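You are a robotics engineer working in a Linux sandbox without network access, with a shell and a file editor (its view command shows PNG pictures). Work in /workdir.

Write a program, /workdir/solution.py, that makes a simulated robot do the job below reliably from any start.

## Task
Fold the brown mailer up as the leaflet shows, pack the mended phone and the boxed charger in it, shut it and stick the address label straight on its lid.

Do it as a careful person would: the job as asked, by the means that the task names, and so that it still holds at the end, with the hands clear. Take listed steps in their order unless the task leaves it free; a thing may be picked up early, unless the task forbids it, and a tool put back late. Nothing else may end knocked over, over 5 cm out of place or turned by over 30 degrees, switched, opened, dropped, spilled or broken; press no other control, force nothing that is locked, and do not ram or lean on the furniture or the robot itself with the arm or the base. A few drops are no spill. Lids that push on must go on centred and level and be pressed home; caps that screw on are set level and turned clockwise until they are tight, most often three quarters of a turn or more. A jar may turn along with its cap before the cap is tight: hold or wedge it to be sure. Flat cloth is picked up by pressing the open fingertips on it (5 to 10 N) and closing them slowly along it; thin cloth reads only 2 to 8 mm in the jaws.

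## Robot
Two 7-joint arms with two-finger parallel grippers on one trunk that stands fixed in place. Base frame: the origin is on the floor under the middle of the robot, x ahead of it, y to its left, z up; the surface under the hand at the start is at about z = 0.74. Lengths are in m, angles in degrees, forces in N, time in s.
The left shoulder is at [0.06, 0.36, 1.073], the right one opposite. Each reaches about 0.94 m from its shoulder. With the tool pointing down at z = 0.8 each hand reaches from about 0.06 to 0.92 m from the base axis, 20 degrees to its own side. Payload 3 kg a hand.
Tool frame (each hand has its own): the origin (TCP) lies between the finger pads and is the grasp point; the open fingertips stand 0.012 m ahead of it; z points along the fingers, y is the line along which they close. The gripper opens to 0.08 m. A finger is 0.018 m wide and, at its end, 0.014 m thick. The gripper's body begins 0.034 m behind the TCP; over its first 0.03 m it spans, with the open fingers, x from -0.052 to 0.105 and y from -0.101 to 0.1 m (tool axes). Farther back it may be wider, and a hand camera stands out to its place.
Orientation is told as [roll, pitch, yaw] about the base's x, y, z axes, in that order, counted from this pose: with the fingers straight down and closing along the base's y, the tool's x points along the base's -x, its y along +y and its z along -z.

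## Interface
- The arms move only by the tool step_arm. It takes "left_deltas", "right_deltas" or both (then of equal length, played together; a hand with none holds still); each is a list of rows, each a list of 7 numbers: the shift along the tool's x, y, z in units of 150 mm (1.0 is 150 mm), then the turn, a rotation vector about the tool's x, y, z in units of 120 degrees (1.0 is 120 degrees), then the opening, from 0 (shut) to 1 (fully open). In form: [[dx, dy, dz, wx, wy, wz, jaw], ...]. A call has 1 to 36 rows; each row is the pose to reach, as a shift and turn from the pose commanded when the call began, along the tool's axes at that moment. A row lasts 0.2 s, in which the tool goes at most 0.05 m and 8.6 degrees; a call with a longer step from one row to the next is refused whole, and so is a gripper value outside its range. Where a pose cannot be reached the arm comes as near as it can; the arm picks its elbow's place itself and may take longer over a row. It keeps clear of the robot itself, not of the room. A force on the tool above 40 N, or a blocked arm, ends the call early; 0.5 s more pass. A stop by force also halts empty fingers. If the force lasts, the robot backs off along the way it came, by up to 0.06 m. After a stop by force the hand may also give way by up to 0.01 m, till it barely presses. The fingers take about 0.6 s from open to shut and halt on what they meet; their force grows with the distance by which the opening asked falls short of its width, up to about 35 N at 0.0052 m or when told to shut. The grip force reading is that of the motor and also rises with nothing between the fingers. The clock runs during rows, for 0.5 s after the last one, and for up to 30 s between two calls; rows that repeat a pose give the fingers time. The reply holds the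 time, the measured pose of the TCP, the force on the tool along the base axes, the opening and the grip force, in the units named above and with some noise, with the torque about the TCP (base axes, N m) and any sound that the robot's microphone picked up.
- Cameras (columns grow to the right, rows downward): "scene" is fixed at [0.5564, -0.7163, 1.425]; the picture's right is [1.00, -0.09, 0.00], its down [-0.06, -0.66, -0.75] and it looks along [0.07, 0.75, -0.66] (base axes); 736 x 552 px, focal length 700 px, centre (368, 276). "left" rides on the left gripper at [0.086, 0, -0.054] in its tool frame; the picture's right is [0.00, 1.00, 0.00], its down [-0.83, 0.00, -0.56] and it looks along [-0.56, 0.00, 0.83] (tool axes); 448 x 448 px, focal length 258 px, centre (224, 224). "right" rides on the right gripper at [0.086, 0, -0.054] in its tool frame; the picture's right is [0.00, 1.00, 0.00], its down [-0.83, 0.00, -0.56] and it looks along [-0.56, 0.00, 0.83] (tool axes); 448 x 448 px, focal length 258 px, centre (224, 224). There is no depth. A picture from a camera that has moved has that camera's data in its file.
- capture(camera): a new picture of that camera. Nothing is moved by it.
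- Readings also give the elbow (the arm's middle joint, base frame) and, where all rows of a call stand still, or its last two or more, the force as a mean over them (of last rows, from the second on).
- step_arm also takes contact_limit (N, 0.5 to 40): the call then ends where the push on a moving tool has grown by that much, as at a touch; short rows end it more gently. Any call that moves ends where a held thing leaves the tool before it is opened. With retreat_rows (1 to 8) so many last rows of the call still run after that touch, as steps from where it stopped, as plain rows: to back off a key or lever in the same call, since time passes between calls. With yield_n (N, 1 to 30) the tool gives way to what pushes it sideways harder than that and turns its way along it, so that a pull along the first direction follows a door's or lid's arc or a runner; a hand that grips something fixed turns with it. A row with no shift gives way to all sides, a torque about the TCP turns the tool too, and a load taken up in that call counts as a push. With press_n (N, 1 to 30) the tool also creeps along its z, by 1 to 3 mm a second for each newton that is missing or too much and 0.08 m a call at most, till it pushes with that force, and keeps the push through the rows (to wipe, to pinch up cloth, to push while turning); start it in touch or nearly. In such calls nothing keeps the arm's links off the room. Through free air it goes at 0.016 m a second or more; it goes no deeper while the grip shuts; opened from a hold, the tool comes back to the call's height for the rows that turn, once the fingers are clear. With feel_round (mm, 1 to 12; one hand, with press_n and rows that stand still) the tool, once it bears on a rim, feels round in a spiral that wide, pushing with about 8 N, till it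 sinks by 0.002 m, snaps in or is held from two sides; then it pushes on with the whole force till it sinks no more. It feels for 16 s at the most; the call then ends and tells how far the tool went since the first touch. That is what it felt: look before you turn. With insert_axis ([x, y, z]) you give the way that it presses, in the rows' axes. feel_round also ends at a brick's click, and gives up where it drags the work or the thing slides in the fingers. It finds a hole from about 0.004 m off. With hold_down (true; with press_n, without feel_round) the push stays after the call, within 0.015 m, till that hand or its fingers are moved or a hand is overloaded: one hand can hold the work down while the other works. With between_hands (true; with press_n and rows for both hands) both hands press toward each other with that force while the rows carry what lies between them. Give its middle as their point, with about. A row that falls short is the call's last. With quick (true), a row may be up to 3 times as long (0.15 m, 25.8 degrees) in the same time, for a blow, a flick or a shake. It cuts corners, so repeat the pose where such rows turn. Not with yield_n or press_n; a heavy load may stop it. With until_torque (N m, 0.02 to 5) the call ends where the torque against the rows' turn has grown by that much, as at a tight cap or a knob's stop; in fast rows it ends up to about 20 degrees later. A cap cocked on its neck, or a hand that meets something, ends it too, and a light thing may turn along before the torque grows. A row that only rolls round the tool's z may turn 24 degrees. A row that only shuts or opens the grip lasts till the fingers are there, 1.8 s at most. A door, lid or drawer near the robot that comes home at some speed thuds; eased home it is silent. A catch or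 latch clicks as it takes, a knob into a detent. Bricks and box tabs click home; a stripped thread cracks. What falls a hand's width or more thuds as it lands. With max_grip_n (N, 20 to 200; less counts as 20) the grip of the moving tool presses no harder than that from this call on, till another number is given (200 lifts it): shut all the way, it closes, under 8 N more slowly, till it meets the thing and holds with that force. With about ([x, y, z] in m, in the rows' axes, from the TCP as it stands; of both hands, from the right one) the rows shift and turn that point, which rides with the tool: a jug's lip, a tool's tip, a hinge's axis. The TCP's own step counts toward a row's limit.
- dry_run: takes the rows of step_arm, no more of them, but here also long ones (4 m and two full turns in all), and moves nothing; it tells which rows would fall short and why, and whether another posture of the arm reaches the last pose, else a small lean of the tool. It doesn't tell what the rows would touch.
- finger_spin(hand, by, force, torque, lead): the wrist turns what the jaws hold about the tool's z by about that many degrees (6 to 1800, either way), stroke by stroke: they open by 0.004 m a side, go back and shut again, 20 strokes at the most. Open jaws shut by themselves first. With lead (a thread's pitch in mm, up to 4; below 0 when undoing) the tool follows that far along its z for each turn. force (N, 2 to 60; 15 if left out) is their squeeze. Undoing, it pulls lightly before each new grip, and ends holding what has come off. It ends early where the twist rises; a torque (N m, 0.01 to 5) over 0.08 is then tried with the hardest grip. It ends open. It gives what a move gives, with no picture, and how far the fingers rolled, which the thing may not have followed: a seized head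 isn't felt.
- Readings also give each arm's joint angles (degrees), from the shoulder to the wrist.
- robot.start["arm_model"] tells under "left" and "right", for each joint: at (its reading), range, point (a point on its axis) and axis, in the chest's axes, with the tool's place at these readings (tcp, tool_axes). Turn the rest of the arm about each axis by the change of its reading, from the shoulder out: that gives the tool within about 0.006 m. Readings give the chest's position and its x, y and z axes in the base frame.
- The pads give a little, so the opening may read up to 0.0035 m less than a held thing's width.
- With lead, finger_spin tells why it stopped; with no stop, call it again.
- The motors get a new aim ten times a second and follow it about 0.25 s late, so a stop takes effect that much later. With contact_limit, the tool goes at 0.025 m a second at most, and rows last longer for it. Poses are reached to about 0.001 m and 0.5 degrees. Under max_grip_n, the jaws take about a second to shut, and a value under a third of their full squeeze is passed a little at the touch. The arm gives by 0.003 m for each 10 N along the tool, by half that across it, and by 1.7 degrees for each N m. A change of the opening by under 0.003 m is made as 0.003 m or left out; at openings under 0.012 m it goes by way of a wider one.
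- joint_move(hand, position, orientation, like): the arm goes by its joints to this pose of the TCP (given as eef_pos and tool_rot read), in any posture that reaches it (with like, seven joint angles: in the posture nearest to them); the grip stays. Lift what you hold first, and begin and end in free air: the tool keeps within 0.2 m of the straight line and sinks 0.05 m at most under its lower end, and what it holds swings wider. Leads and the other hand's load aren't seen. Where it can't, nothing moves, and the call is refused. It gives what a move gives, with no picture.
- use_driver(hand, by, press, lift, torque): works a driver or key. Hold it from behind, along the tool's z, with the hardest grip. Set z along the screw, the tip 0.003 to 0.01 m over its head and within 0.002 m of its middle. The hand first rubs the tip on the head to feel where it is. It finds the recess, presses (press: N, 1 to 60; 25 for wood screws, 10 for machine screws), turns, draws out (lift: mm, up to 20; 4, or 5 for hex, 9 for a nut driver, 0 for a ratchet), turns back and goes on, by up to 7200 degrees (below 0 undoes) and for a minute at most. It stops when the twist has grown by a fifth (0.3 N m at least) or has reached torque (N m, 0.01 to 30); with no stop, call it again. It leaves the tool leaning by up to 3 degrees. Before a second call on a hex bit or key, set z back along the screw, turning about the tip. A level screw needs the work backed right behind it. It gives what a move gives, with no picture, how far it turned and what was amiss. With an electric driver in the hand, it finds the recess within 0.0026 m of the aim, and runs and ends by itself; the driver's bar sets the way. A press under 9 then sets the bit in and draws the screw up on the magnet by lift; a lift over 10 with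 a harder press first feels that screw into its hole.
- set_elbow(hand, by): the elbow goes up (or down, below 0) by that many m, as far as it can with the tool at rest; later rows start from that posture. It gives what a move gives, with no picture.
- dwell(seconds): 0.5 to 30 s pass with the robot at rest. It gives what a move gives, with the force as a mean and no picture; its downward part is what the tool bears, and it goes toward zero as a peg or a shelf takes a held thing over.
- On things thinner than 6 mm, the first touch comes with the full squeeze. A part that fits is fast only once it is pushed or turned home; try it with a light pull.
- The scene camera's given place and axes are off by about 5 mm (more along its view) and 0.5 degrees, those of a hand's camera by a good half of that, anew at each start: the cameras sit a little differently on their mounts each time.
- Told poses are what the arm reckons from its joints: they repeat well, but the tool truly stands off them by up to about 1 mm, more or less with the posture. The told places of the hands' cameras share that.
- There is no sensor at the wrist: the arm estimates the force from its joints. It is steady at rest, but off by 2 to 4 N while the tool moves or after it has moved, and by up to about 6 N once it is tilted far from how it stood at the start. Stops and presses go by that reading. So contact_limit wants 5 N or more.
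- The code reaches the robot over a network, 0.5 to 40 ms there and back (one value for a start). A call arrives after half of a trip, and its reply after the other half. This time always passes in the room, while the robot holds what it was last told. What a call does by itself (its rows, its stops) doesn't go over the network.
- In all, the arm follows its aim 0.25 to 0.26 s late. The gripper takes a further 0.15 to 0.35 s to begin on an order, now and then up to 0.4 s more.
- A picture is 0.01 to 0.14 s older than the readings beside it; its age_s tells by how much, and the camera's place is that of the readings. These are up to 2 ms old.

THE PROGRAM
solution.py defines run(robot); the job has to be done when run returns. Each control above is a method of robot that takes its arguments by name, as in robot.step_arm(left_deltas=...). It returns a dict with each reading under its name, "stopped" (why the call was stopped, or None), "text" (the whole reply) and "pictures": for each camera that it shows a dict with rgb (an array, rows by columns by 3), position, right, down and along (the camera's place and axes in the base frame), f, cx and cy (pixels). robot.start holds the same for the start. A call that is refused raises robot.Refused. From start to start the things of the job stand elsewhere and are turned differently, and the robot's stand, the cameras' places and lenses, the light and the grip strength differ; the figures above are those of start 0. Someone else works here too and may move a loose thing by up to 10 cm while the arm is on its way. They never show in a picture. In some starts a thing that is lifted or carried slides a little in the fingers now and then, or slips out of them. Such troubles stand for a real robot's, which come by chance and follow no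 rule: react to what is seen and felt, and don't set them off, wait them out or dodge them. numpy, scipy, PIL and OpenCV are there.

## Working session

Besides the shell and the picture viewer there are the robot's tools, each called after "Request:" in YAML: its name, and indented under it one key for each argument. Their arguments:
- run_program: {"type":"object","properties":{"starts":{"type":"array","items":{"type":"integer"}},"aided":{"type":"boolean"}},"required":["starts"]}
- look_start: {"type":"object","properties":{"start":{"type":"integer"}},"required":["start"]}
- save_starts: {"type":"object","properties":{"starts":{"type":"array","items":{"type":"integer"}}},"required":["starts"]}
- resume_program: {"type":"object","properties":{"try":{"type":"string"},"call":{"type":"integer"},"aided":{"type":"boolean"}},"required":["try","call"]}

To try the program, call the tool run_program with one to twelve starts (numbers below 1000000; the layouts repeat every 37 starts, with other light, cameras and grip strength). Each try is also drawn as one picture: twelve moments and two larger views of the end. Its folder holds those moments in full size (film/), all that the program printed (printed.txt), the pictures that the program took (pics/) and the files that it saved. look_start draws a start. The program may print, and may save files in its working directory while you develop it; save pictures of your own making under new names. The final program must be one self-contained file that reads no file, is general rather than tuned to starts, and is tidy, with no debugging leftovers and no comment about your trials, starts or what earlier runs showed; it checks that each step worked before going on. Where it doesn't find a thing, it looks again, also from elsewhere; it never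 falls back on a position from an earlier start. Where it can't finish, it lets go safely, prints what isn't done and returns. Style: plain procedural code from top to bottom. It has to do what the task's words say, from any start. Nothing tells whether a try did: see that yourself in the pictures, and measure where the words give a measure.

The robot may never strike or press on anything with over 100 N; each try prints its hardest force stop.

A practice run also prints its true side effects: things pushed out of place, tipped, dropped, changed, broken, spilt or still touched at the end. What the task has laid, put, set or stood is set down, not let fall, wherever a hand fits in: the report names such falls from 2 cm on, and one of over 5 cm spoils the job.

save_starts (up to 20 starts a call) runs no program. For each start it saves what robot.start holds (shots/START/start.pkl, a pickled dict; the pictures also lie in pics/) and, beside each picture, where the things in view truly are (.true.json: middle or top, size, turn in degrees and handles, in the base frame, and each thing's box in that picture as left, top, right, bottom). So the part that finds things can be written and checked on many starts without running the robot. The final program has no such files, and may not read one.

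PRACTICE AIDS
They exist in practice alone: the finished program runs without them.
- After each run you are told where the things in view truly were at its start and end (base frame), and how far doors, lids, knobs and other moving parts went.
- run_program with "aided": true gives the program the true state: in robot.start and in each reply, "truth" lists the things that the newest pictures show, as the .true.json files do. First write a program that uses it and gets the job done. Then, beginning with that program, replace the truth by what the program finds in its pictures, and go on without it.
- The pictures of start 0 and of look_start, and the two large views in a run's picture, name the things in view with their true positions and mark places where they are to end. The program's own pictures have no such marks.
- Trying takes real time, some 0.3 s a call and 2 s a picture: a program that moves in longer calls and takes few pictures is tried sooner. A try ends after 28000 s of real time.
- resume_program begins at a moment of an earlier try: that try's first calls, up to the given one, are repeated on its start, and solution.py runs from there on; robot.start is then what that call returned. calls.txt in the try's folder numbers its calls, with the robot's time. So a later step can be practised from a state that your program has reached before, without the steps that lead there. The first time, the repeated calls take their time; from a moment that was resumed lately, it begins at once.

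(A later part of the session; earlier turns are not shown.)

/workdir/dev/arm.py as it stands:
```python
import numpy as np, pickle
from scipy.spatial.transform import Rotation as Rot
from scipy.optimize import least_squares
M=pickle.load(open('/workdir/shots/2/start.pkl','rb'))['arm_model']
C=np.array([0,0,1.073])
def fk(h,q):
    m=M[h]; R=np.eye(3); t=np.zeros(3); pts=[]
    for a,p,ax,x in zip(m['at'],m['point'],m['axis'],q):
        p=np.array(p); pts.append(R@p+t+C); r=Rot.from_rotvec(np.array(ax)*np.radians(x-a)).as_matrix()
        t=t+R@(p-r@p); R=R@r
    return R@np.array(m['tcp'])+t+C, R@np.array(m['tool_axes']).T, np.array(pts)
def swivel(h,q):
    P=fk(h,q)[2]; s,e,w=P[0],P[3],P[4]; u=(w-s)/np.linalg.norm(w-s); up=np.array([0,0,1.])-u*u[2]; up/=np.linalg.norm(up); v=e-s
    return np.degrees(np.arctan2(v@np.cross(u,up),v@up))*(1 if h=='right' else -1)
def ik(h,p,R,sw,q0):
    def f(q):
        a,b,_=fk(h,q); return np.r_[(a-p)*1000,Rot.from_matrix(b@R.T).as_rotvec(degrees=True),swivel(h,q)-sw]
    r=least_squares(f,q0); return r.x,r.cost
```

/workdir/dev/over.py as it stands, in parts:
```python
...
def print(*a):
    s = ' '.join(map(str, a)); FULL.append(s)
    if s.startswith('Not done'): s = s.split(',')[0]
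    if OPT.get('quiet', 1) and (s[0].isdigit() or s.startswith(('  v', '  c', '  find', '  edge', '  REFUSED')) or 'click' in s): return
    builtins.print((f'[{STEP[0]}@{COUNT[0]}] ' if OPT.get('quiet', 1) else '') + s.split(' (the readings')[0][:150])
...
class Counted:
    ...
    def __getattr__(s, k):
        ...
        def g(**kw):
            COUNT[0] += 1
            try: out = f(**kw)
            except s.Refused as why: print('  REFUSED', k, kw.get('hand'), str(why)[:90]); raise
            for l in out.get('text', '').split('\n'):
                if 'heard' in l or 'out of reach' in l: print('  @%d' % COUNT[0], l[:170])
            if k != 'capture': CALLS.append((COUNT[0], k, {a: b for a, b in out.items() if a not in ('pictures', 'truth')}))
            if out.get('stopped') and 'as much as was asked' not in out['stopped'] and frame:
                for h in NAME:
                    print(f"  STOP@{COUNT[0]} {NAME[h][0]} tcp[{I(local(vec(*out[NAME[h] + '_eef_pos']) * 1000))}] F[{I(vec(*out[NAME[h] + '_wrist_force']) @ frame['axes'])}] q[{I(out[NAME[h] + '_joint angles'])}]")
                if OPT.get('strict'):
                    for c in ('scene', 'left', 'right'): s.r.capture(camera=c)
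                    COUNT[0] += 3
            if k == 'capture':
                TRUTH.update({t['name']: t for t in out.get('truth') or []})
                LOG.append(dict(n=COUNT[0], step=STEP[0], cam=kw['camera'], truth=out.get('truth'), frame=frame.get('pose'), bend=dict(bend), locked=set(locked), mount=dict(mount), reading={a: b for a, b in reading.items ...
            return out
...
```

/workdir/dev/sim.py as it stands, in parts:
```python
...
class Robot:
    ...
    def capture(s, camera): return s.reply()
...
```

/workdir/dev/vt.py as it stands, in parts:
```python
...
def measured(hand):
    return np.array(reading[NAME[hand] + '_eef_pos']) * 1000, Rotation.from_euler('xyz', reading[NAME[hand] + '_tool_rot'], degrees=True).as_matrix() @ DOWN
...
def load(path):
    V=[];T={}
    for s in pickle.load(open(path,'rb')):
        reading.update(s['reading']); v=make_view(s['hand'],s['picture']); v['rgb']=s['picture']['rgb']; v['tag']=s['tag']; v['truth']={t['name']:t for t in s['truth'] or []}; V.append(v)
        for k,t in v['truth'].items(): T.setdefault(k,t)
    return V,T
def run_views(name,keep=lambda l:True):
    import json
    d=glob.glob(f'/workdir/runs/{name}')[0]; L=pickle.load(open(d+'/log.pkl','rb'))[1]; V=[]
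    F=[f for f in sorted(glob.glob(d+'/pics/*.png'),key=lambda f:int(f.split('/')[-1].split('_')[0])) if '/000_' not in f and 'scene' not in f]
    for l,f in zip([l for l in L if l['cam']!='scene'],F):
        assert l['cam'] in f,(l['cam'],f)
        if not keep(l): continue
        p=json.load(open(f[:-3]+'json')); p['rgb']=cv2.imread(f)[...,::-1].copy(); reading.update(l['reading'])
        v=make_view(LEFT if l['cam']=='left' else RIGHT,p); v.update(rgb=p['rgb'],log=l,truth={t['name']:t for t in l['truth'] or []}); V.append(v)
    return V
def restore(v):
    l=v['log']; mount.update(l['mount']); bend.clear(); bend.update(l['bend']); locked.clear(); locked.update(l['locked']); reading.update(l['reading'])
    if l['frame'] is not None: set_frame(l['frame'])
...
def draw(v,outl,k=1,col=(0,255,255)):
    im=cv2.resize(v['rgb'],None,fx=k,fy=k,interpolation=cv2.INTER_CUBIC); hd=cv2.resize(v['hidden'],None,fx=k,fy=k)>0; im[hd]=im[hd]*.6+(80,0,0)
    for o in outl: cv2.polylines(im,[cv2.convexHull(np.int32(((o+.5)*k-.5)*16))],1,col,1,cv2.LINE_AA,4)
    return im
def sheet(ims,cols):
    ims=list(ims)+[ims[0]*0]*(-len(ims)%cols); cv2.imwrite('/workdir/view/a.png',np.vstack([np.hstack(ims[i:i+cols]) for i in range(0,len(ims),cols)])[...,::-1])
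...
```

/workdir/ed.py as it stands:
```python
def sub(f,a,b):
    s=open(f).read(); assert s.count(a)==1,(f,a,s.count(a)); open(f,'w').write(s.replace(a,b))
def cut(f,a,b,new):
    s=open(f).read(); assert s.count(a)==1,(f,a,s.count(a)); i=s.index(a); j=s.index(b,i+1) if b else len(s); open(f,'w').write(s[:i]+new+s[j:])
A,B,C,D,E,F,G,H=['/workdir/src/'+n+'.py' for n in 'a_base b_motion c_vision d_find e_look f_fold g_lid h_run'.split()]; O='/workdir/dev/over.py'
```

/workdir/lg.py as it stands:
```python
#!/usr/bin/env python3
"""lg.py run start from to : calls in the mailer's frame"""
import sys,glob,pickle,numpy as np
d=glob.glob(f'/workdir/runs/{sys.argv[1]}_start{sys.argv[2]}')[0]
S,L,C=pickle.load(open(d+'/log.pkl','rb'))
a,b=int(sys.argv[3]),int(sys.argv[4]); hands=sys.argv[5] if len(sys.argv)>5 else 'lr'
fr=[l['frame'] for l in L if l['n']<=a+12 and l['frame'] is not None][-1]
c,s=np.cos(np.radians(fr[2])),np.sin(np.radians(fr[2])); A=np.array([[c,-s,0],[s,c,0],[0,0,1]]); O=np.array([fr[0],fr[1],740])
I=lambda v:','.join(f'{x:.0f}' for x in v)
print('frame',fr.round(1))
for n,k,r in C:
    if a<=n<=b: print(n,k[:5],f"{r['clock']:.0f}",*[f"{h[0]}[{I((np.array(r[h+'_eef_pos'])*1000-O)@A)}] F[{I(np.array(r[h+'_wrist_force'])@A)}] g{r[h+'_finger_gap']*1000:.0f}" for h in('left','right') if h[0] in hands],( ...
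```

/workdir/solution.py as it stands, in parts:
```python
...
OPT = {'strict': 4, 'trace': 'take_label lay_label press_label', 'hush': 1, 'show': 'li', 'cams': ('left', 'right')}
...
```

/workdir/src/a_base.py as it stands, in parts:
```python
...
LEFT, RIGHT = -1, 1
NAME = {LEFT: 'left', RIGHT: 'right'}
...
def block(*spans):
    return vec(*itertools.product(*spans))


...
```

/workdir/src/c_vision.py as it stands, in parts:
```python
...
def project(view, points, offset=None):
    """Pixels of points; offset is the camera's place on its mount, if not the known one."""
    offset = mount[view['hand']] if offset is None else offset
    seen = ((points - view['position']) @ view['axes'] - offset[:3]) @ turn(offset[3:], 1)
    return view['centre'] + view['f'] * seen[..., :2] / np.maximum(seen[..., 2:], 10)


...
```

```bash
cd /workdir; sed -n '/^22@/,$p' runs/065_start22/full.txt | cut -c1-170; echo ------ 6; sed -n '/^23@/,$p' runs/065_start6/full.txt | cut -c1-170
```

```text
22@551 shut the lid
  v ERR[-0.8 -1.4  0.4] li=89 tu=91
23@570 stick the label on
  find la 0.91 
  v take_la:1278 li=88.8 lab[428,-117,75]31/0  L[-0,-1,0]g79 R[-1,3,1]g40
  v take_la:1279 li=88.8 lab[428,-116,82]31/0  L[-0,-2,-1]g79 R[-1,4,0]g16
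  v take_la:1280 li=88.8 lab[433,-126,94]31/60  L[-0,-3,-1]g79 R[-1,3,2]g0
  v take_la:1281 li=88.8 lab[418,-100,129]32/62  L[-3,-3,-0]g79 R[1,1,-1]g0
  v pinch {'slant': np.float64(5.1839013344379845), 'shift': array([-2.4,  0. , -3.3])} [-2.3  2.6 35. ]
  v lay_lab:1306 li=88.8 lab[24,7,94]-4/40 d=-2,2,0 t0 L[-1,-1,1]g79 R[-2,2,-1]g0
  v lay_lab:1307 li=88.8 lab[24,5,72]-4/13 d=-2,2,0 t0 L[-1,-2,0]g79 R[0,2,0]g0
  v lay_lab:1311 li=91.5 lab[24,4,70]-5/18 d=-2,2,0 t0 L[-1,-3,10]g0 R[-1,3,-1]g9
  v lay_lab:1312 li=91.5 lab[24,2,61]-5/4 d=-2,2,0 t0 L[-1,-3,10]g0 R[-1,4,-1]g9
  v lay_lab:1313 li=91.5 lab[24,2,61]-5/3 d=-2,2,0 t0 L[-2,-3,10]g0 R[-1,1,-0]g9
  find la 0.73 ERR[-0.4 -2.7  0.9]
  v label [27.3 -0.1 -4.6]
24@617 press the label down
  v press_l:1340 li=91.5 lab[25,0,59]-5/3  L[-2,-2,-1]g0 R[0,2,0]g0
  v press_l:1342 li=91.5 lab[25,0,59]-5/3  L[-2,-2,-1]g0 R[2,-0,9]g0
  v press_l:1343 li=91.5 lab[25,0,59]-5/3  L[-2,-2,-1]g0 R[-0,2,-1]g0
  v press_l:1340 li=91.5 lab[25,0,59]-5/3  L[-3,-1,-0]g0 R[-1,3,1]g0
  v press_l:1342 li=91.5 lab[25,0,59]-5/3  L[-3,-1,-1]g0 R[3,-0,10]g0
  v press_l:1343 li=91.5 lab[25,0,59]-5/3  L[-3,-2,-1]g0 R[2,2,-0]g0
  v press_l:1340 li=91.5 lab[25,0,59]-5/3  L[-2,-2,-2]g0 R[1,3,-1]g0
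  v press_l:1342 li=91.5 lab[25,0,59]-5/3  L[-2,-2,-2]g0 R[4,1,10]g0
  v press_l:1343 li=91.5 lab[25,0,59]-5/3  L[-3,-2,-2]g0 R[1,1,-2]g0
  v press_l:1340 li=91.5 lab[25,0,59]-5/3  L[-3,-2,-2]g0 R[1,3,2]g0
  v press_l:1342 li=91.5 lab[25,0,59]-5/3  L[-2,-1,-2]g0 R[0,-0,9]g0
  v press_l:1343 li=91.5 lab[25,0,59]-5/3  L[-2,-1,-2]g0 R[-2,2,-1]g0
  find la 0.71 ERR[-0.3 -2.9  0.8]
  v label [27.5  0.1 -4.6]
The mailer is folded, packed, shut and labelled.
real 1159 s
------ 6
23@657 stick the label on
  find la 0.91 ERR[-2.5  1.4  0.6]
  v take_la:1278 li=88.9 lab[365,47,75]7/0  L[0,1,1]g80 R[-2,1,-1]g40
  v take_la:1279 li=88.9 lab[365,48,81]7/0  L[0,1,0]g80 R[-2,1,-2]g16
  v take_la:1280 li=88.9 lab[367,37,91]7/57  L[1,1,0]g80 R[-2,1,-2]g0
  v take_la:1281 li=88.9 lab[362,66,129]8/62  L[0,2,0]g80 R[-2,0,-2]g0
  v pinch {'slant': np.float64(10.4839593879767), 'shift': array([ 0.8,  0. , -0.1])} [ 1.5  2.4 34.3]
  v lay_lab:1306 li=88.9 lab[27,4,98]-8/39 d=-1,1,0 t0 L[-0,1,1]g80 R[-3,-0,-3]g0
  v lay_lab:1307 li=88.9 lab[27,1,75]-8/16 d=-1,1,0 t0 L[-0,1,1]g80 R[-3,1,-3]g0
  REFUSED joint_move left it found no way there; nothing moved
  v lay_lab:1311 li=91.5 lab[27,1,72]-8/21 d=-1,1,0 t0 L[-1,-1,11]g0 R[-3,0,-3]g9
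  v lay_lab:1312 li=91.5 lab[27,-1,62]-8/7 d=-1,1,0 t0 L[0,-0,9]g0 R[-3,-0,-3]g9
  v lay_lab:1313 li=91.5 lab[27,-2,62]-8/5 d=-1,2,0 t0 L[-1,-2,11]g0 R[-3,1,-3]g9
  find la 0.75 
  v label [28.8 -2.1 -7.7]
24@704 press the label down
  v press_l:1340 li=91.5 lab[28,-1,60]-9/3  L[-0,1,0]g0 R[-2,1,-1]g0
  v press_l:1342 li=91.5 lab[28,-1,59]-9/3  L[-0,1,0]g0 R[1,-1,10]g0
  v press_l:1343 li=91.5 lab[28,-1,59]-9/3  L[0,1,0]g0 R[-1,1,-1]g0
  v press_l:1340 li=91.5 lab[28,-1,59]-9/3  L[-0,1,0]g0 R[-1,2,0]g0
  v press_l:1342 li=91.5 lab[28,-1,59]-9/3  L[-0,1,0]g0 R[2,-1,8]g0
  v press_l:1343 li=91.5 lab[28,-1,59]-9/3  L[-0,1,0]g0 R[-1,1,-0]g0
  v press_l:1340 li=91.5 lab[28,-1,59]-9/3  L[0,1,0]g0 R[-2,1,-0]g0
  v press_l:1342 li=91.5 lab[28,-1,59]-9/3  L[-0,1,0]g0 R[0,-0,10]g0
  v press_l:1343 li=91.5 lab[28,-1,59]-9/3  L[-0,1,0]g0 R[-2,1,0]g0
  v press_l:1340 li=91.5 lab[28,-1,59]-9/3  L[-0,1,0]g0 R[-2,1,-1]g0
Could not press the label down: the hand met nothing
   T li=92 tu=88 fwa=89 rwi=96 rwto=86 rfea=89 riwa=94 rowa=90 bwa=91 lwi=97 lwto=86 liwa=94 lowa=90
Not done: press the label down
real 1360 s
```

View /workdir/runs/065_start22/film.png

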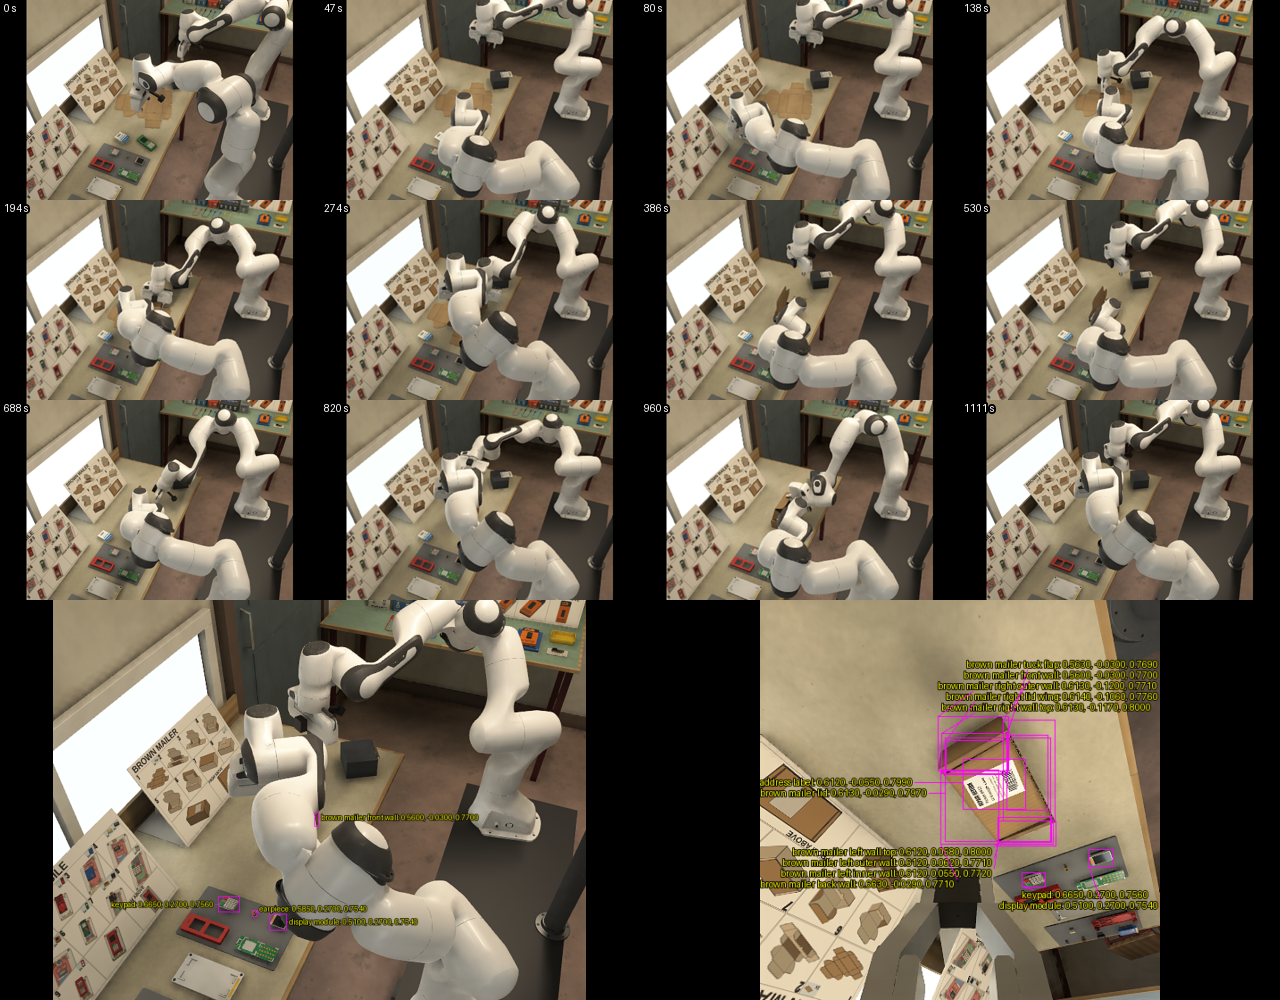

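```bash
cd /workdir; cat > /tmp/p.py <<'E'
exec(open('/workdir/src/g_lid.py').read())
ims=[]
for st in (22,6,28,11):
    V=run_views(f'065_start{st}',lambda l:l['step']==23)
    for i,v in enumerate(V):
        r=v['log']['reading']; 
        if v['hand']==LEFT and r['right_finger_gap']<.003 and 'address label' in v['truth'] and 830<v['truth']['address label']['centre'][2]*1000<880 and r['right_eef_pos'][1]>-.15:
            restore(v); p,R=measured(RIGHT); c=project(v,p+40*R[:,2]).astype(int)
            o=[project(v,p+12*R[:,2]+block((-29,29),[0],(-14,62))@R.T)]
            im=draw(v,o,4); im=np.pad(im,((300,300),(300,300),(0,0))); ims.append(im[c[1]*4+100:c[1]*4+500,c[0]*4+100:c[0]*4+500]); print(st,v['log']['n']); break
sheet(ims,4)
E
python3 dev/vt.py "$(cat /tmp/p.py)"
```

```text
Traceback (most recent call last):
  File "/workdir/dev/vt.py", line 40, in <module>
    if __name__=='__main__': exec(sys.argv[1])
                             ~~~~^^^^^^^^^^^^^
  File "<string>", line 4, in <module>
  File "/workdir/dev/vt.py", line 20, in run_views
    assert l['cam'] in f,(l['cam'],f)
           ^^^^^^^^^^^^^
AssertionError: ('left', '/workdir/runs/065_start22/pics/449_right.png')
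```

View /workdir/view/a.png

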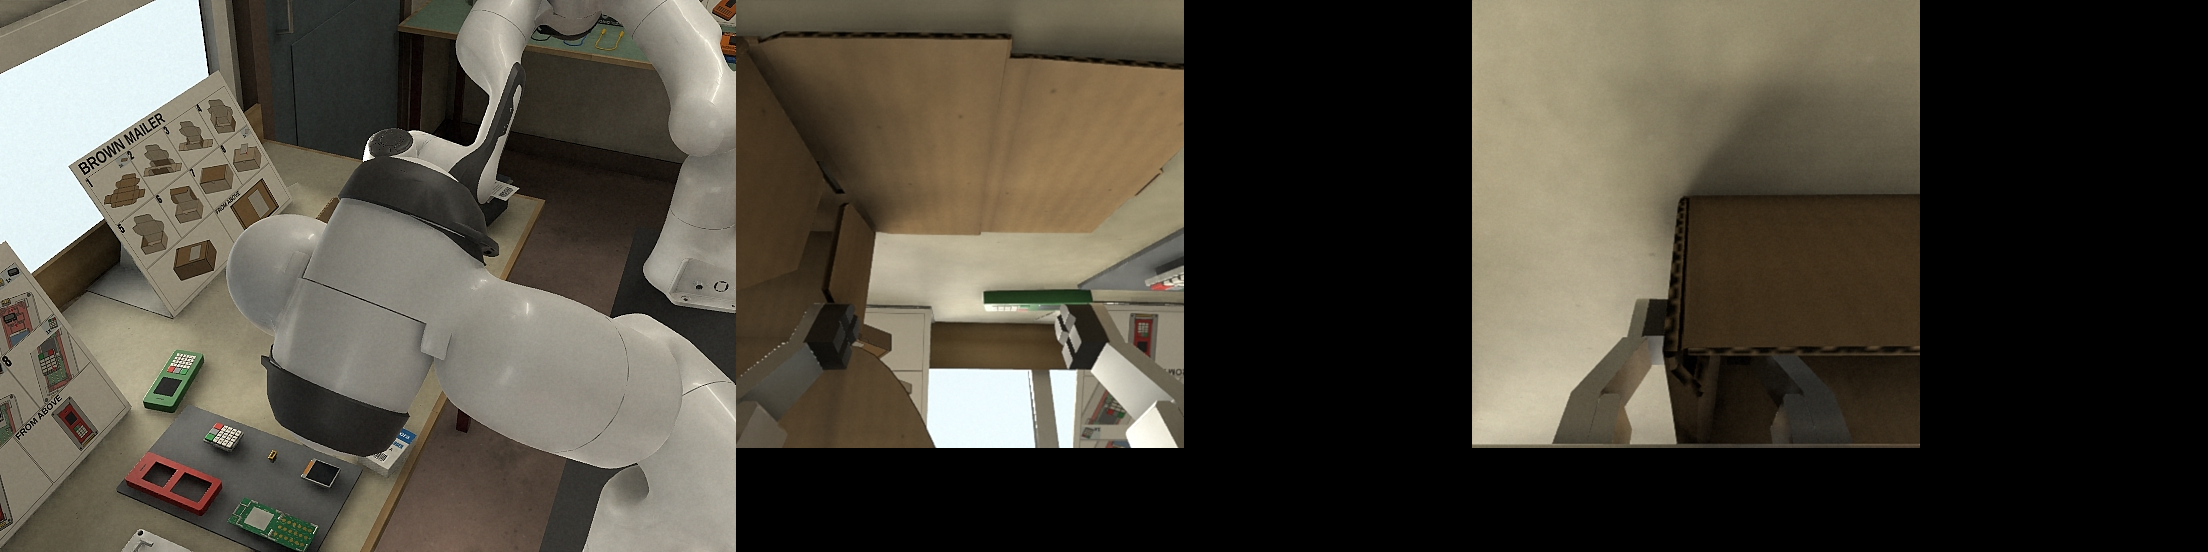

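```bash
cd /workdir; ls runs/065_start22/pics/*.png | wc -l; ls runs/065_start22/pics | grep png | tr '\n' ' ' | cut -c1-300; echo; ls runs/065_start22/pics | grep png | tail -12| tr '\n' ' '; python3 - <<'E'
import pickle
S,L,C=pickle.load(open('/workdir/runs/065_start22/log.pkl','rb')); print(len(L),[(l['n'],l['cam'][0]) for l in L[:8]],[(l['n'],l['cam'][0]) for l in L[-8:]])
E
```

```text
147
000_left.png 000_right.png 000_scene.png 004_left.png 005_right.png 007_left.png 010_left.png 012_right.png 015_right.png 018_left.png 019_right.png 023_left.png 024_right.png 030_left.png 047_left.png 065_left.png 066_right.png 070_left.png 071_right.png 075_left.png 076_right.png 082_right.png 105

705_left.png 706_right.png 708_left.png 709_right.png 712_left.png 713_right.png 715_left.png 716_right.png 720_left.png 721_right.png 722_left.png 723_right.png 138 [(3, 'l'), (4, 'r'), (6, 'l'), (8, 'l'), (10, 'r'), (12, 'r'), (15, 'l'), (16, 'r')] [(656, 'l'), (657, 'r'), (659, 'l'), (660, 'r'), (664, 'l'), (665, 'r'), (666, 'l'), (667, 'r')]
```

```bash
cd /workdir; python3 - <<'E'
from ed import *
sub('/workdir/dev/vt.py',"""    F=[f for f in sorted(glob.glob(d+'/pics/*.png'),key=lambda f:int(f.split('/')[-1].split('_')[0])) if '/000_' not in f and 'scene' not in f]
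""","""    F=[f for f in sorted(glob.glob(d+'/pics/*.png'),key=lambda f:int(f.split('/')[-1].split('_')[0])) if '/000_' not in f]
    if len(F)>len(L):
        k=[i for i,f in enumerate(F) if 'scene' in f][:(len(F)-len(L))//3]; F=[f for i,f in enumerate(F) if not any(0<=i-j<3 for j in k)]
    F=[f for f in F if 'scene' not in f]
""")
sub(O,"""                if OPT.get('strict'):
                    for c in ('scene', 'left', 'right'): s.r.capture(camera=c)
                    COUNT[0] += 3
""","""                if OPT.get('strict') and 'held thing' not in out['stopped']:
                    for c in ('scene', 'left', 'right'): s.capture(camera=c)
""")
sub(O,"""            if out.get('stopped') and 'as much as was asked' not in out['stopped'] and frame:
                for h in NAME:
""","""            if out.get('stopped') and 'as much as was asked' not in out['stopped'] and frame:
                for h in (NAME if 'held thing' not in out['stopped'] else ()):
""")
E
python3 dev/vt.py "$(cat /tmp/p.py)"
```

```text
22 590
6 677
28 682
11 596
```

View /workdir/view/a.png

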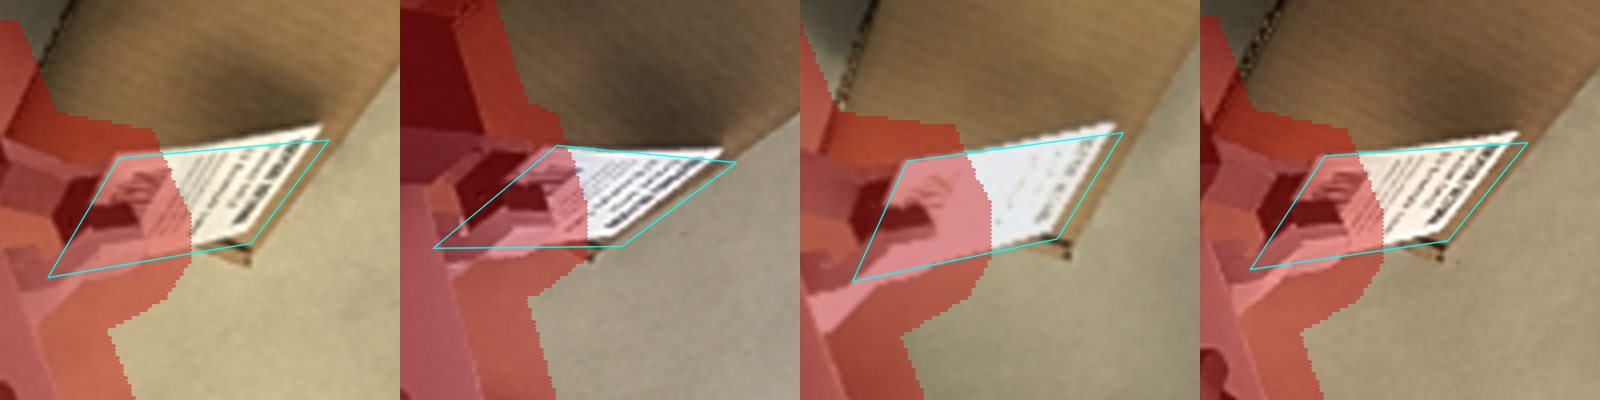

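```bash
cd /workdir; echo "--6"; sed -n '/^5@/,/^6@/p' runs/065_start6/full.txt | cut -c1-150; ./lg.py 065 6 128 215 | cut -c1-110 | grep -v joint | head -70
```

```text
--6
5@123 lift the front wall
  STOP@135 l tcp[-35,57,18] F[-2,-1,3] q[-17,71,53,91,-43,42,-62]
  STOP@135 r tcp[29,-120,12] F[0,1,1] q[-21,63,60,119,-77,52,12]
Could not lift the front wall: stopped in row 4 (left hand): the force on the tool passed its limit at 40 N (the readings are from after the stop); th
  v ERR[-1.3 -0.4 -0.2]
Could not lift the front wall: front wall rests at 0 degrees
  v ERR[-1.5 -0.3 -0.2]
  v fwa=5
Could not lift the front wall: front wall rests at 5 degrees
  v ERR[-1.3 -0.2  0.2] fwa=26
6@224 fold the front wall
frame [594.6  -6.5 254.4]
130 step_ 234 l[-34,56,17] F[-1,-6,23] g80 r[29,-132,21] F[-1,2,2] g0 
131 step_ 237 l[-34,56,17] F[-1,-6,23] g80 r[29,-133,12] F[0,1,1] g0 stopped in row 11 (right hand)
132 step_ 238 l[-34,56,17] F[-0,-5,22] g80 r[29,-131,15] F[0,1,1] g0 
133 step_ 238 l[-34,56,17] F[-1,-5,23] g80 r[29,-130,16] F[0,1,2] g0 
134 step_ 239 l[-34,56,17] F[-1,-6,23] g80 r[29,-128,13] F[0,1,2] g0 
135 step_ 241 l[-35,58,18] F[-2,-1,3] g80 r[29,-120,12] F[0,1,1] g0 stopped in row 4 (left hand): 
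139 step_ 244 l[-35,58,18] F[-1,0,3] g80 r[29,-120,57] F[-0,-0,1] g0 
140 step_ 245 l[-35,57,18] F[-1,1,2] g80 r[30,-120,199] F[-1,-0,0] g0 
141 step_ 248 l[-34,57,62] F[-0,2,-1] g80 r[29,-121,200] F[-1,-0,0] g0 
142 step_ 250 l[-35,57,199] F[-1,2,-1] g80 r[29,-120,200] F[-1,0,-0] g0 
143 step_ 251 l[-35,57,241] F[-1,1,-1] g80 r[29,-120,200] F[-1,0,-0] g0 
144 step_ 252 l[-35,57,240] F[-1,1,-1] g80 r[29,-120,241] F[0,1,1] g0 
146 step_ 255 l[-35,57,240] F[-1,2,-0] g80 r[145,27,291] F[-1,1,-0] g80 
151 step_ 262 l[-35,57,24] F[-1,2,1] g80 r[145,27,291] F[-1,1,-1] g80 
152 step_ 265 l[-35,57,18] F[-0,2,1] g80 r[145,27,291] F[-1,1,-1] g80 stopped in row 11 (left hand):
153 step_ 266 l[-35,57,17] F[-2,-6,22] g80 r[145,26,292] F[-0,1,-1] g80 
156 step_ 270 l[-35,57,17] F[-3,-4,22] g80 r[29,-130,20] F[-1,1,0] g0 
157 step_ 273 l[-35,57,17] F[-2,-4,21] g80 r[29,-130,12] F[0,0,-1] g0 stopped in row 12 (right hand)
158 step_ 274 l[-35,57,17] F[-2,-4,21] g80 r[30,-129,15] F[1,0,-2] g0 
159 step_ 275 l[-35,57,17] F[-3,-4,22] g80 r[30,-128,16] F[0,0,-2] g0 
160 step_ 276 l[-35,57,17] F[-2,-4,22] g80 r[30,-126,12] F[1,1,-1] g0 
161 step_ 277 l[-35,58,17] F[-3,-4,24] g80 r[30,-118,12] F[2,-4,0] g0 
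162 step_ 280 l[-35,59,17] F[-2,-0,23] g80 r[30,-90,59] F[-0,0,0] g0 
163 step_ 281 l[-35,59,17] F[-2,-0,22] g80 r[30,-132,26] F[0,1,-1] g0 
164 step_ 283 l[-34,56,149] F[-2,1,-1] g80 r[30,-132,26] F[0,1,-1] g0 
165 step_ 285 l[-35,57,149] F[-1,1,-0] g80 r[31,-132,160] F[-1,2,1] g0 
167 step_ 288 l[-35,56,149] F[-1,1,0] g80 r[145,29,292] F[0,0,1] g79 
171 step_ 293 l[-123,-47,292] F[1,1,-1] g80 r[145,28,337] F[0,-0,1] g79 
172 step_ 296 l[-123,-46,336] F[0,1,-2] g80 r[145,28,337] F[0,-0,1] g79 
178 step_ 302 l[-34,58,24] F[-1,1,1] g80 r[145,30,292] F[0,0,0] g79 
179 step_ 305 l[-35,58,18] F[-1,2,2] g80 r[145,30,292] F[0,0,0] g79 stopped in row 11 (left hand):
180 step_ 307 l[-34,59,17] F[-2,-7,22] g80 r[145,29,292] F[0,0,0] g79 
183 step_ 311 l[-34,59,17] F[-3,-4,22] g80 r[30,-128,20] F[-1,1,1] g0 
184 step_ 314 l[-34,59,17] F[-3,-4,22] g80 r[31,-128,12] F[0,0,0] g0 stopped in row 12 (right hand)
185 step_ 314 l[-34,59,17] F[-2,-4,22] g80 r[31,-129,16] F[1,1,-0] g0 
186 step_ 315 l[-34,59,17] F[-3,-4,22] g80 r[31,-127,16] F[1,1,-0] g0 
187 step_ 316 l[-34,59,17] F[-3,-4,22] g80 r[31,-125,12] F[0,0,-0] g0 
188 step_ 317 l[-34,59,17] F[-3,-3,21] g80 r[30,-118,13] F[2,-6,4] g0 
189 step_ 320 l[-34,60,18] F[-2,-1,22] g80 r[30,-88,59] F[-1,-0,2] g0 
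190 step_ 322 l[-34,60,18] F[-2,-1,22] g80 r[31,-131,26] F[-1,1,1] g0 
191 step_ 323 l[-33,58,149] F[-0,1,-1] g80 r[31,-130,26] F[-1,0,1] g0 
192 step_ 325 l[-33,58,149] F[-0,1,-2] g80 r[31,-130,160] F[-1,3,-1] g0 
194 step_ 328 l[-33,58,149] F[0,1,-1] g80 r[145,30,292] F[-1,1,-0] g80 
198 step_ 333 l[-122,-45,292] F[1,2,-1] g80 r[145,30,337] F[-0,0,-1] g80 
199 step_ 336 l[-123,-45,337] F[-0,0,-2] g80 r[145,30,337] F[-0,0,-1] g80 
205 step_ 342 l[-35,59,23] F[0,1,0] g80 r[145,31,292] F[0,-0,0] g80 
206 step_ 345 l[-35,59,18] F[0,1,-0] g80 r[145,31,292] F[0,-0,0] g80 stopped in row 11 (left hand):
207 step_ 347 l[-35,59,17] F[-2,-6,21] g80 r[145,31,292] F[0,-0,0] g80 
210 step_ 350 l[-35,60,17] F[-2,-6,22] g80 r[31,-126,20] F[0,1,1] g0 
211 step_ 353 l[-35,60,17] F[-2,-6,21] g80 r[31,-127,12] F[-0,1,1] g0 stopped in row 10 (right hand)
212 step_ 354 l[-35,60,17] F[-2,-6,21] g80 r[32,-126,16] F[-0,2,0] g0 
213 step_ 354 l[-35,60,17] F[-2,-5,22] g80 r[32,-125,16] F[-0,2,0] g0 
214 step_ 355 l[-35,60,17] F[-2,-6,22] g80 r[32,-123,12] F[-0,1,0] g0 
215 step_ 356 l[-35,60,17] F[-2,-4,21] g80 r[32,-116,13] F[2,-4,0] g0 
```

```bash
cd /workdir; sed -n '/^13@/,/^14@/p' runs/065_start28/full.txt | cut -c1-150; ./lg.py 065 28 378 440 | cut -c1-110 | grep -v joint | awk 'NR<=14 || NR>=20' | head -44; echo; sed -n '/^1@/,/^2@/p' runs/065_start28/full.txt | cut -c1-150;  ./lg.py 065 28 18 34 l | cut -c1-110
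```

```text
13@375 fold the left inner wall
  c fwa=89
Could not fold the left inner wall: the hand met nothing
  v liwa=91(103) rfea=89
  c ERR[ 0.4 -2.3 -0.1]
Could not fold the left inner wall: the hand met nothing
  v liwa=92(104)
  c ERR[-0.2 -1.9  0.7]
  v ERR[-0.2 -2.   0.5]
14@447 raise the left outer wall
frame [553.2  18.7 270.8]
378 step_ 648 l[-140,-12,292] F[3,0,-2] g80 r[134,-26,76] F[0,1,2] g80 stopped in row 12 (right hand)
379 step_ 650 l[-140,-13,292] F[3,0,-2] g80 r[134,-26,74] F[0,1,19] g80 
382 step_ 654 l[-229,-32,22] F[2,-1,1] g0 r[134,-26,74] F[1,1,21] g80 
383 step_ 656 l[-230,-32,15] F[2,-1,2] g0 r[134,-26,74] F[1,1,21] g80 stopped in row 9 (left hand): 
384 step_ 657 l[-229,-32,18] F[2,-2,-3] g0 r[134,-26,74] F[1,2,20] g80 
385 step_ 657 l[-229,-32,18] F[1,-2,-2] g0 r[134,-26,74] F[1,1,21] g80 
386 step_ 658 l[-227,-31,15] F[1,-1,-0] g0 r[134,-26,74] F[1,1,20] g80 
387 step_ 659 l[-220,-30,15] F[-5,-3,1] g0 r[134,-26,74] F[1,1,21] g80 
388 step_ 662 l[-193,-33,64] F[-4,0,-0] g0 r[134,-26,74] F[3,2,23] g80 
389 step_ 664 l[-233,-32,29] F[2,-2,0] g0 r[134,-26,74] F[3,2,23] g80 
390 step_ 667 l[-166,-34,58] F[-2,-1,-1] g0 r[134,-26,74] F[2,2,23] g80 
391 step_ 669 l[-132,-32,29] F[5,1,3] g0 r[134,-26,74] F[2,2,22] g80 
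392 step_ 672 l[-131,-32,23] F[5,-0,7] g0 r[134,-26,74] F[2,2,22] g80 
398 step_ 683 l[-132,-32,240] F[2,-1,-2] g0 r[131,-26,240] F[-2,0,-0] g80 
401 step_ 688 l[-140,-11,292] F[2,0,-0] g80 r[138,-14,292] F[-0,0,-0] g80 
405 step_ 692 l[-140,-11,292] F[3,-1,-0] g80 r[150,-12,83] F[-2,2,-0] g80 
406 step_ 696 l[-140,-11,292] F[2,-1,0] g80 r[149,-13,76] F[-1,3,2] g80 stopped in row 12 (right hand)
407 step_ 697 l[-140,-11,293] F[2,-1,0] g80 r[148,-13,74] F[-1,2,20] g80 
410 step_ 701 l[-212,-38,22] F[4,-2,-1] g0 r[148,-13,74] F[0,2,21] g80 
411 step_ 703 l[-212,-37,15] F[1,0,1] g0 r[148,-13,74] F[1,2,22] g80 stopped in row 9 (left hand): 
412 step_ 704 l[-212,-38,18] F[1,-1,-2] g0 r[148,-13,74] F[1,2,22] g80 
413 step_ 707 l[-149,-37,58] F[0,-1,-2] g0 r[148,-13,74] F[1,1,23] g80 
414 step_ 709 l[-115,-34,29] F[3,0,1] g0 r[148,-13,74] F[2,1,21] g80 
415 step_ 712 l[-115,-33,22] F[5,-0,7] g0 r[148,-13,74] F[1,1,22] g80 
416 step_ 715 l[-115,-33,22] F[4,-1,7] g0 r[148,-13,109] F[-1,1,-1] g80 
417 step_ 716 l[-116,-33,22] F[5,-1,7] g0 r[146,-12,191] F[-1,2,-0] g80 
418 step_ 719 l[-117,-33,64] F[2,-0,-3] g0 r[145,-12,191] F[-1,1,0] g80 
419 step_ 721 l[-116,-33,197] F[4,-1,-3] g0 r[145,-13,191] F[-0,2,-1] g80 
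420 step_ 722 l[-116,-33,240] F[2,-1,-4] g0 r[145,-13,191] F[-0,1,-0] g80 
421 step_ 723 l[-116,-33,240] F[2,-0,-2] g0 r[145,-12,240] F[-2,2,-2] g80 
424 step_ 728 l[-126,-5,291] F[2,-1,-2] g80 r[152,-9,292] F[-2,1,-0] g80 
428 step_ 732 l[-126,-5,291] F[3,1,-1] g80 r[166,-1,82] F[-2,1,-0] g80 
429 step_ 735 l[-126,-5,291] F[3,0,-1] g80 r[166,-1,76] F[-1,2,2] g80 stopped in row 11 (right hand)
430 step_ 737 l[-126,-5,292] F[3,0,-1] g80 r[165,-1,73] F[3,-0,21] g80 
433 step_ 741 l[-196,-43,22] F[1,-0,-1] g0 r[165,-1,73] F[2,2,23] g80 
434 step_ 743 l[-196,-44,15] F[2,-2,0] g0 r[165,-1,73] F[2,2,22] g80 stopped in row 9 (left hand): 
435 step_ 744 l[-196,-43,19] F[3,0,-2] g0 r[165,-1,73] F[2,2,22] g80 
436 step_ 747 l[-132,-39,58] F[1,-1,-2] g0 r[165,-1,72] F[1,1,23] g80 
437 step_ 749 l[-99,-34,29] F[4,-0,0] g0 r[164,-1,72] F[1,2,22] g80 
438 step_ 752 l[-99,-34,23] F[3,2,4] g0 r[164,-1,72] F[1,1,23] g80 stopped in row 10 (left hand):
439 step_ 754 l[-99,-34,20] F[3,-1,29] g0 r[164,-2,73] F[1,2,22] g80 
440 dwell 757 l[-99,-34,20] F[3,-1,29] g0 r[164,-2,73] F[1,2,22] g80 

1@20 make room
  find ph 0.39 
  STOP@29 l tcp[-30,-397,50] F[1,4,0] q[-40,74,65,89,-72,66,-49]
  STOP@29 r tcp[-240,157,382] F[-1,0,0] q[-78,38,103,112,-45,86,-53]
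Could not make room: stopped in row 23 (left hand): the held thing left the tool; the commanded pose is now the measured one
  v ERR[-2.5 -0.4 -0.2]
  NOT FOUND phone [733. 264.   4.] 0.0
  find ph 0.35 ERR[-3.1 -1.1  0.2]
  find ph 0.45 ERR[-1.5 -2.6 -0.3]
  find ch 0.55 
  find ph 0.35 ERR[-2.7 -1.3  1.4]
  find ch 0.64 
  v ERR[-2.6 -0.3 -0.2]
2@93 fold the first back ear
frame [484.8 -43.1 144.8]
18 joint 28 l[118,-349,382] F[2,2,-2] g80 
21 joint 43 l[117,-349,382] F[1,3,-2] g80 
22 joint 46 l[160,-167,200] F[-1,1,1] g80 
23 step_ 48 l[159,-167,90] F[-1,2,0] g80 
25 step_ 49 l[159,-165,42] F[1,2,2] g64 
26 step_ 51 l[159,-165,20] F[-0,1,-1] g64 
27 step_ 53 l[159,-165,20] F[-0,2,-0] g50 
28 step_ 54 l[160,-165,50] F[-1,2,-3] g50 
29 step_ 59 l[-30,-397,50] F[1,4,0] g0 stopped in row 23 (left hand):
33 step_ 62 l[-30,-396,50] F[0,2,-0] g0 
34 step_ 65 l[-30,-397,95] F[-2,3,-3] g0 
```

```bash
cd /workdir; sed -n '/^21@/,/^23@/p' runs/065_start19/full.txt | cut -c1-150; ./lg.py 065 19 543 582 | cut -c1-110 | grep -v joint; ./lg.py 065 22 551 566 | cut -c1-110 | grep -v joint; cat runs/065_start33/full.txt | head -20 | cut -c1-150
```

```text
21@524 stand the lid up
  c ERR[0.4 2.1 0.1]
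  v li=-2
22@544 shut the lid
  c ERR[ 0.   1.3 -0.4]
  v ERR[-2.1  1.   0.1] li=44 tu=57
Could not shut the lid: lid rests at 47 degrees
  v ERR[-1.5  0.7  0.1]
  c ERR[-2.1  1.6  0.2]
  v li=90 tu=90
23@588 stick the label on
frame [ 499.2 -102.1  277.5]
546 step_ 965 l[-100,0,77] F[1,-0,2] g60 r[132,-30,292] F[0,0,-0] g80 
547 step_ 968 l[-100,1,68] F[1,0,3] g60 r[132,-30,292] F[0,-0,-0] g80 stopped in row 12 (left hand):
548 step_ 970 l[-101,1,68] F[0,0,16] g60 r[132,-30,292] F[0,-0,-0] g80 
551 step_ 975 l[-101,1,66] F[-1,-0,18] g60 r[39,24,155] F[1,-0,-0] g80 
552 step_ 979 l[-101,1,66] F[-1,-0,18] g60 r[40,-40,116] F[0,1,2] g80 
553 step_ 984 l[-101,1,65] F[-3,1,17] g60 r[39,-20,110] F[0,-4,2] g34 
554 step_ 987 l[-101,0,65] F[-4,1,19] g60 r[39,-53,90] F[-1,3,1] g80 
555 step_ 995 l[-101,0,65] F[-3,1,19] g60 r[40,-56,70] F[3,-1,10] g80 
556 step_ 996 l[-101,0,65] F[-3,0,19] g60 r[40,-57,127] F[0,-0,-1] g80 
557 step_ 998 l[-100,1,192] F[2,1,2] g60 r[40,-56,126] F[0,-1,-1] g80 
558 step_ 999 l[-99,0,191] F[3,1,2] g60 r[41,-57,200] F[-2,1,-2] g80 
560 step_ 1002 l[-144,6,292] F[-0,-0,1] g80 r[40,-56,200] F[-2,1,-1] g80 
564 step_ 1007 l[-144,6,292] F[-1,-0,2] g80 r[133,-30,337] F[0,-0,-2] g80 
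565 step_ 1010 l[-144,5,336] F[0,-0,-0] g80 r[133,-30,337] F[0,-1,-2] g80 
571 step_ 1016 l[-98,-2,75] F[0,-0,3] g60 r[134,-34,292] F[-1,0,0] g80 
572 step_ 1018 l[-98,-2,69] F[1,0,4] g60 r[134,-34,292] F[-1,0,0] g80 stopped in row 12 (left hand):
573 step_ 1020 l[-99,-2,68] F[-0,-0,17] g60 r[134,-34,292] F[-1,0,0] g80 
576 step_ 1024 l[-99,-2,67] F[-0,-0,17] g60 r[41,-36,128] F[-1,-0,0] g80 
577 step_ 1027 l[-99,-2,67] F[-0,0,17] g60 r[41,-44,114] F[0,-0,1] g80 
578 step_ 1032 l[-99,-2,66] F[-2,-0,18] g60 r[41,-25,109] F[1,-2,2] g32 
579 step_ 1035 l[-99,-2,66] F[-3,-0,18] g60 r[40,-58,89] F[-1,1,1] g80 
580 step_ 1043 l[-99,-2,66] F[-2,-0,18] g60 r[40,-61,67] F[1,1,3] g80 
581 step_ 1044 l[-99,-2,66] F[-2,0,18] g60 r[41,-61,126] F[0,0,-1] g80 
582 step_ 1046 l[-98,-1,192] F[1,0,2] g60 r[41,-60,126] F[-0,1,-0] g80 
frame [612.4 -28.8 270.6]
553 step_ 977 l[-100,-0,76] F[-2,-2,1] g60 r[138,-15,292] F[1,3,0] g80 
554 step_ 980 l[-100,0,70] F[-2,-2,-1] g60 r[138,-15,292] F[1,2,1] g80 stopped in row 13 (left hand):
555 step_ 982 l[-100,1,69] F[-3,-5,19] g60 r[138,-15,293] F[1,2,2] g80 
558 step_ 986 l[-100,1,68] F[-3,-5,18] g60 r[39,24,155] F[1,3,1] g80 
559 step_ 990 l[-101,1,68] F[-4,-4,18] g60 r[39,-40,115] F[1,3,4] g80 
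560 step_ 994 l[-101,2,68] F[-4,-3,17] g60 r[39,-21,109] F[1,1,3] g34 
561 step_ 998 l[-101,2,67] F[-4,-3,18] g60 r[39,-53,88] F[-1,6,3] g80 
562 step_ 1005 l[-101,1,67] F[-5,-4,17] g60 r[39,-56,67] F[2,5,3] g80 
563 step_ 1007 l[-101,1,67] F[-5,-4,17] g60 r[39,-56,125] F[0,2,-2] g80 
564 step_ 1008 l[-99,-0,189] F[-2,-1,-3] g60 r[39,-56,125] F[1,2,-1] g80 
565 step_ 1010 l[-99,-0,188] F[-1,-1,-2] g60 r[40,-56,200] F[0,0,-1] g80 
0@0 find the things
  find ph 0.36 
  find ch 0.66 ERR[ 0.6  5.  -4.9]
  find la 0.85 
  find ma 0.15 
  edge 454.0 goal [595. -30. -90.] err [ 0.3 -0.3 -0.1]
1@20 make room
  find ph 0.39 
  REFUSED joint_move left it found no way there; nothing moved
  @36 left hand out of reach, approached as far as the arm can: row 12 (row 12: the arm is stretched; short by 0.009 m and 8.0 degrees)
Could not make room: a pose is out of reach
  @38 left hand out of reach, approached as far as the arm can: row 9 (row 9: the arm is stretched; short by 0.004 m and 0.0 degrees)
The left hand did not come clear: a pose is out of reach
  REFUSED joint_move left it found no way there; nothing moved
  @45 left hand out of reach, approached as far as the arm can: row 7 (row 7: the arm is stretched; short by 0.009 m and 1.0 degrees)
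Could not make room: a pose is out of reach
  @47 left hand out of reach, approached as far as the arm can: row 8 (row 8: the arm is stretched; short by 0.005 m and 0.0 degrees)
The left hand did not come clear: a pose is out of reach
  REFUSED joint_move left it found no way there; nothing moved
  @54 left hand out of reach, approached as far as the arm can: row 7 (row 7: the arm is stretched; short by 0.008 m and 1.0 degrees)
```

```bash
cd /workdir; python3 dev/vt.py "
sys.path.insert(0,'/workdir/dev'); from maps import things
for n in range(37):
    T=things(n)
    for k in ('mended phone','boxed charger'):
        if k in T:
            p=tp(T[k]); d=p[:2]-(60,360)
            if np.hypot(*d)>735: print(n,k[-5:],p.round(0),round(np.hypot(*d)),'axis off',round(abs(wrap(p[2]+90-np.degrees(np.arctan2(d[1],d[0])),180))))
        else: print(n,k,'?')
from scipy.optimize import minimize
import arm
for z in (.76,.83,.9,.94,1.0):
    R=spin(99-180)@DOWN; u=vec(758,-287,0)/810.5; last=None
    for d in range(760,840,3):
        x,c=arm.ik('left',(vec(60,360,0)+u*d)/1000+(0,0,z),R,50,vec(-17,71,53,60,-43,42,-62))
        if c>1e-3 or x[3]<6: break
        last=d,x.round(0)
    print(z,last)
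"
```

```text
1 arger [828. 197.  37.] 785 axis off 41
9 arger [791. 109.  11.] 773 axis off 60
11 arger [805.  63. -88.] 802 axis off 24
18 arger [804. 152.  55.] 773 axis off 19
20 arger [725.  44.  47.] 736 axis off 18
21 arger [777. 155.  23.] 746 axis off 51
30 arger [809.  85. -90.] 798 axis off 20
32 arger [831. 232. -56.] 782 axis off 43
33 arger [818.  73.   9.] 811 axis off 60
34 arger [833. 226.  32.] 785 axis off 48
0.76 (796, array([  5.,  86.,  49.,  35., -53.,  72., -49.]))
0.83 (805, array([  7.,  83.,  51.,  29., -51.,  79., -51.]))
0.9 (805, array([  7.,  77.,  52.,  30., -50.,  84., -51.]))
0.94 (802, array([  7.,  74.,  53.,  30., -50.,  87., -51.]))
1.0 (793, array([  6.,  69.,  54.,  31., -49.,  92., -51.]))
```

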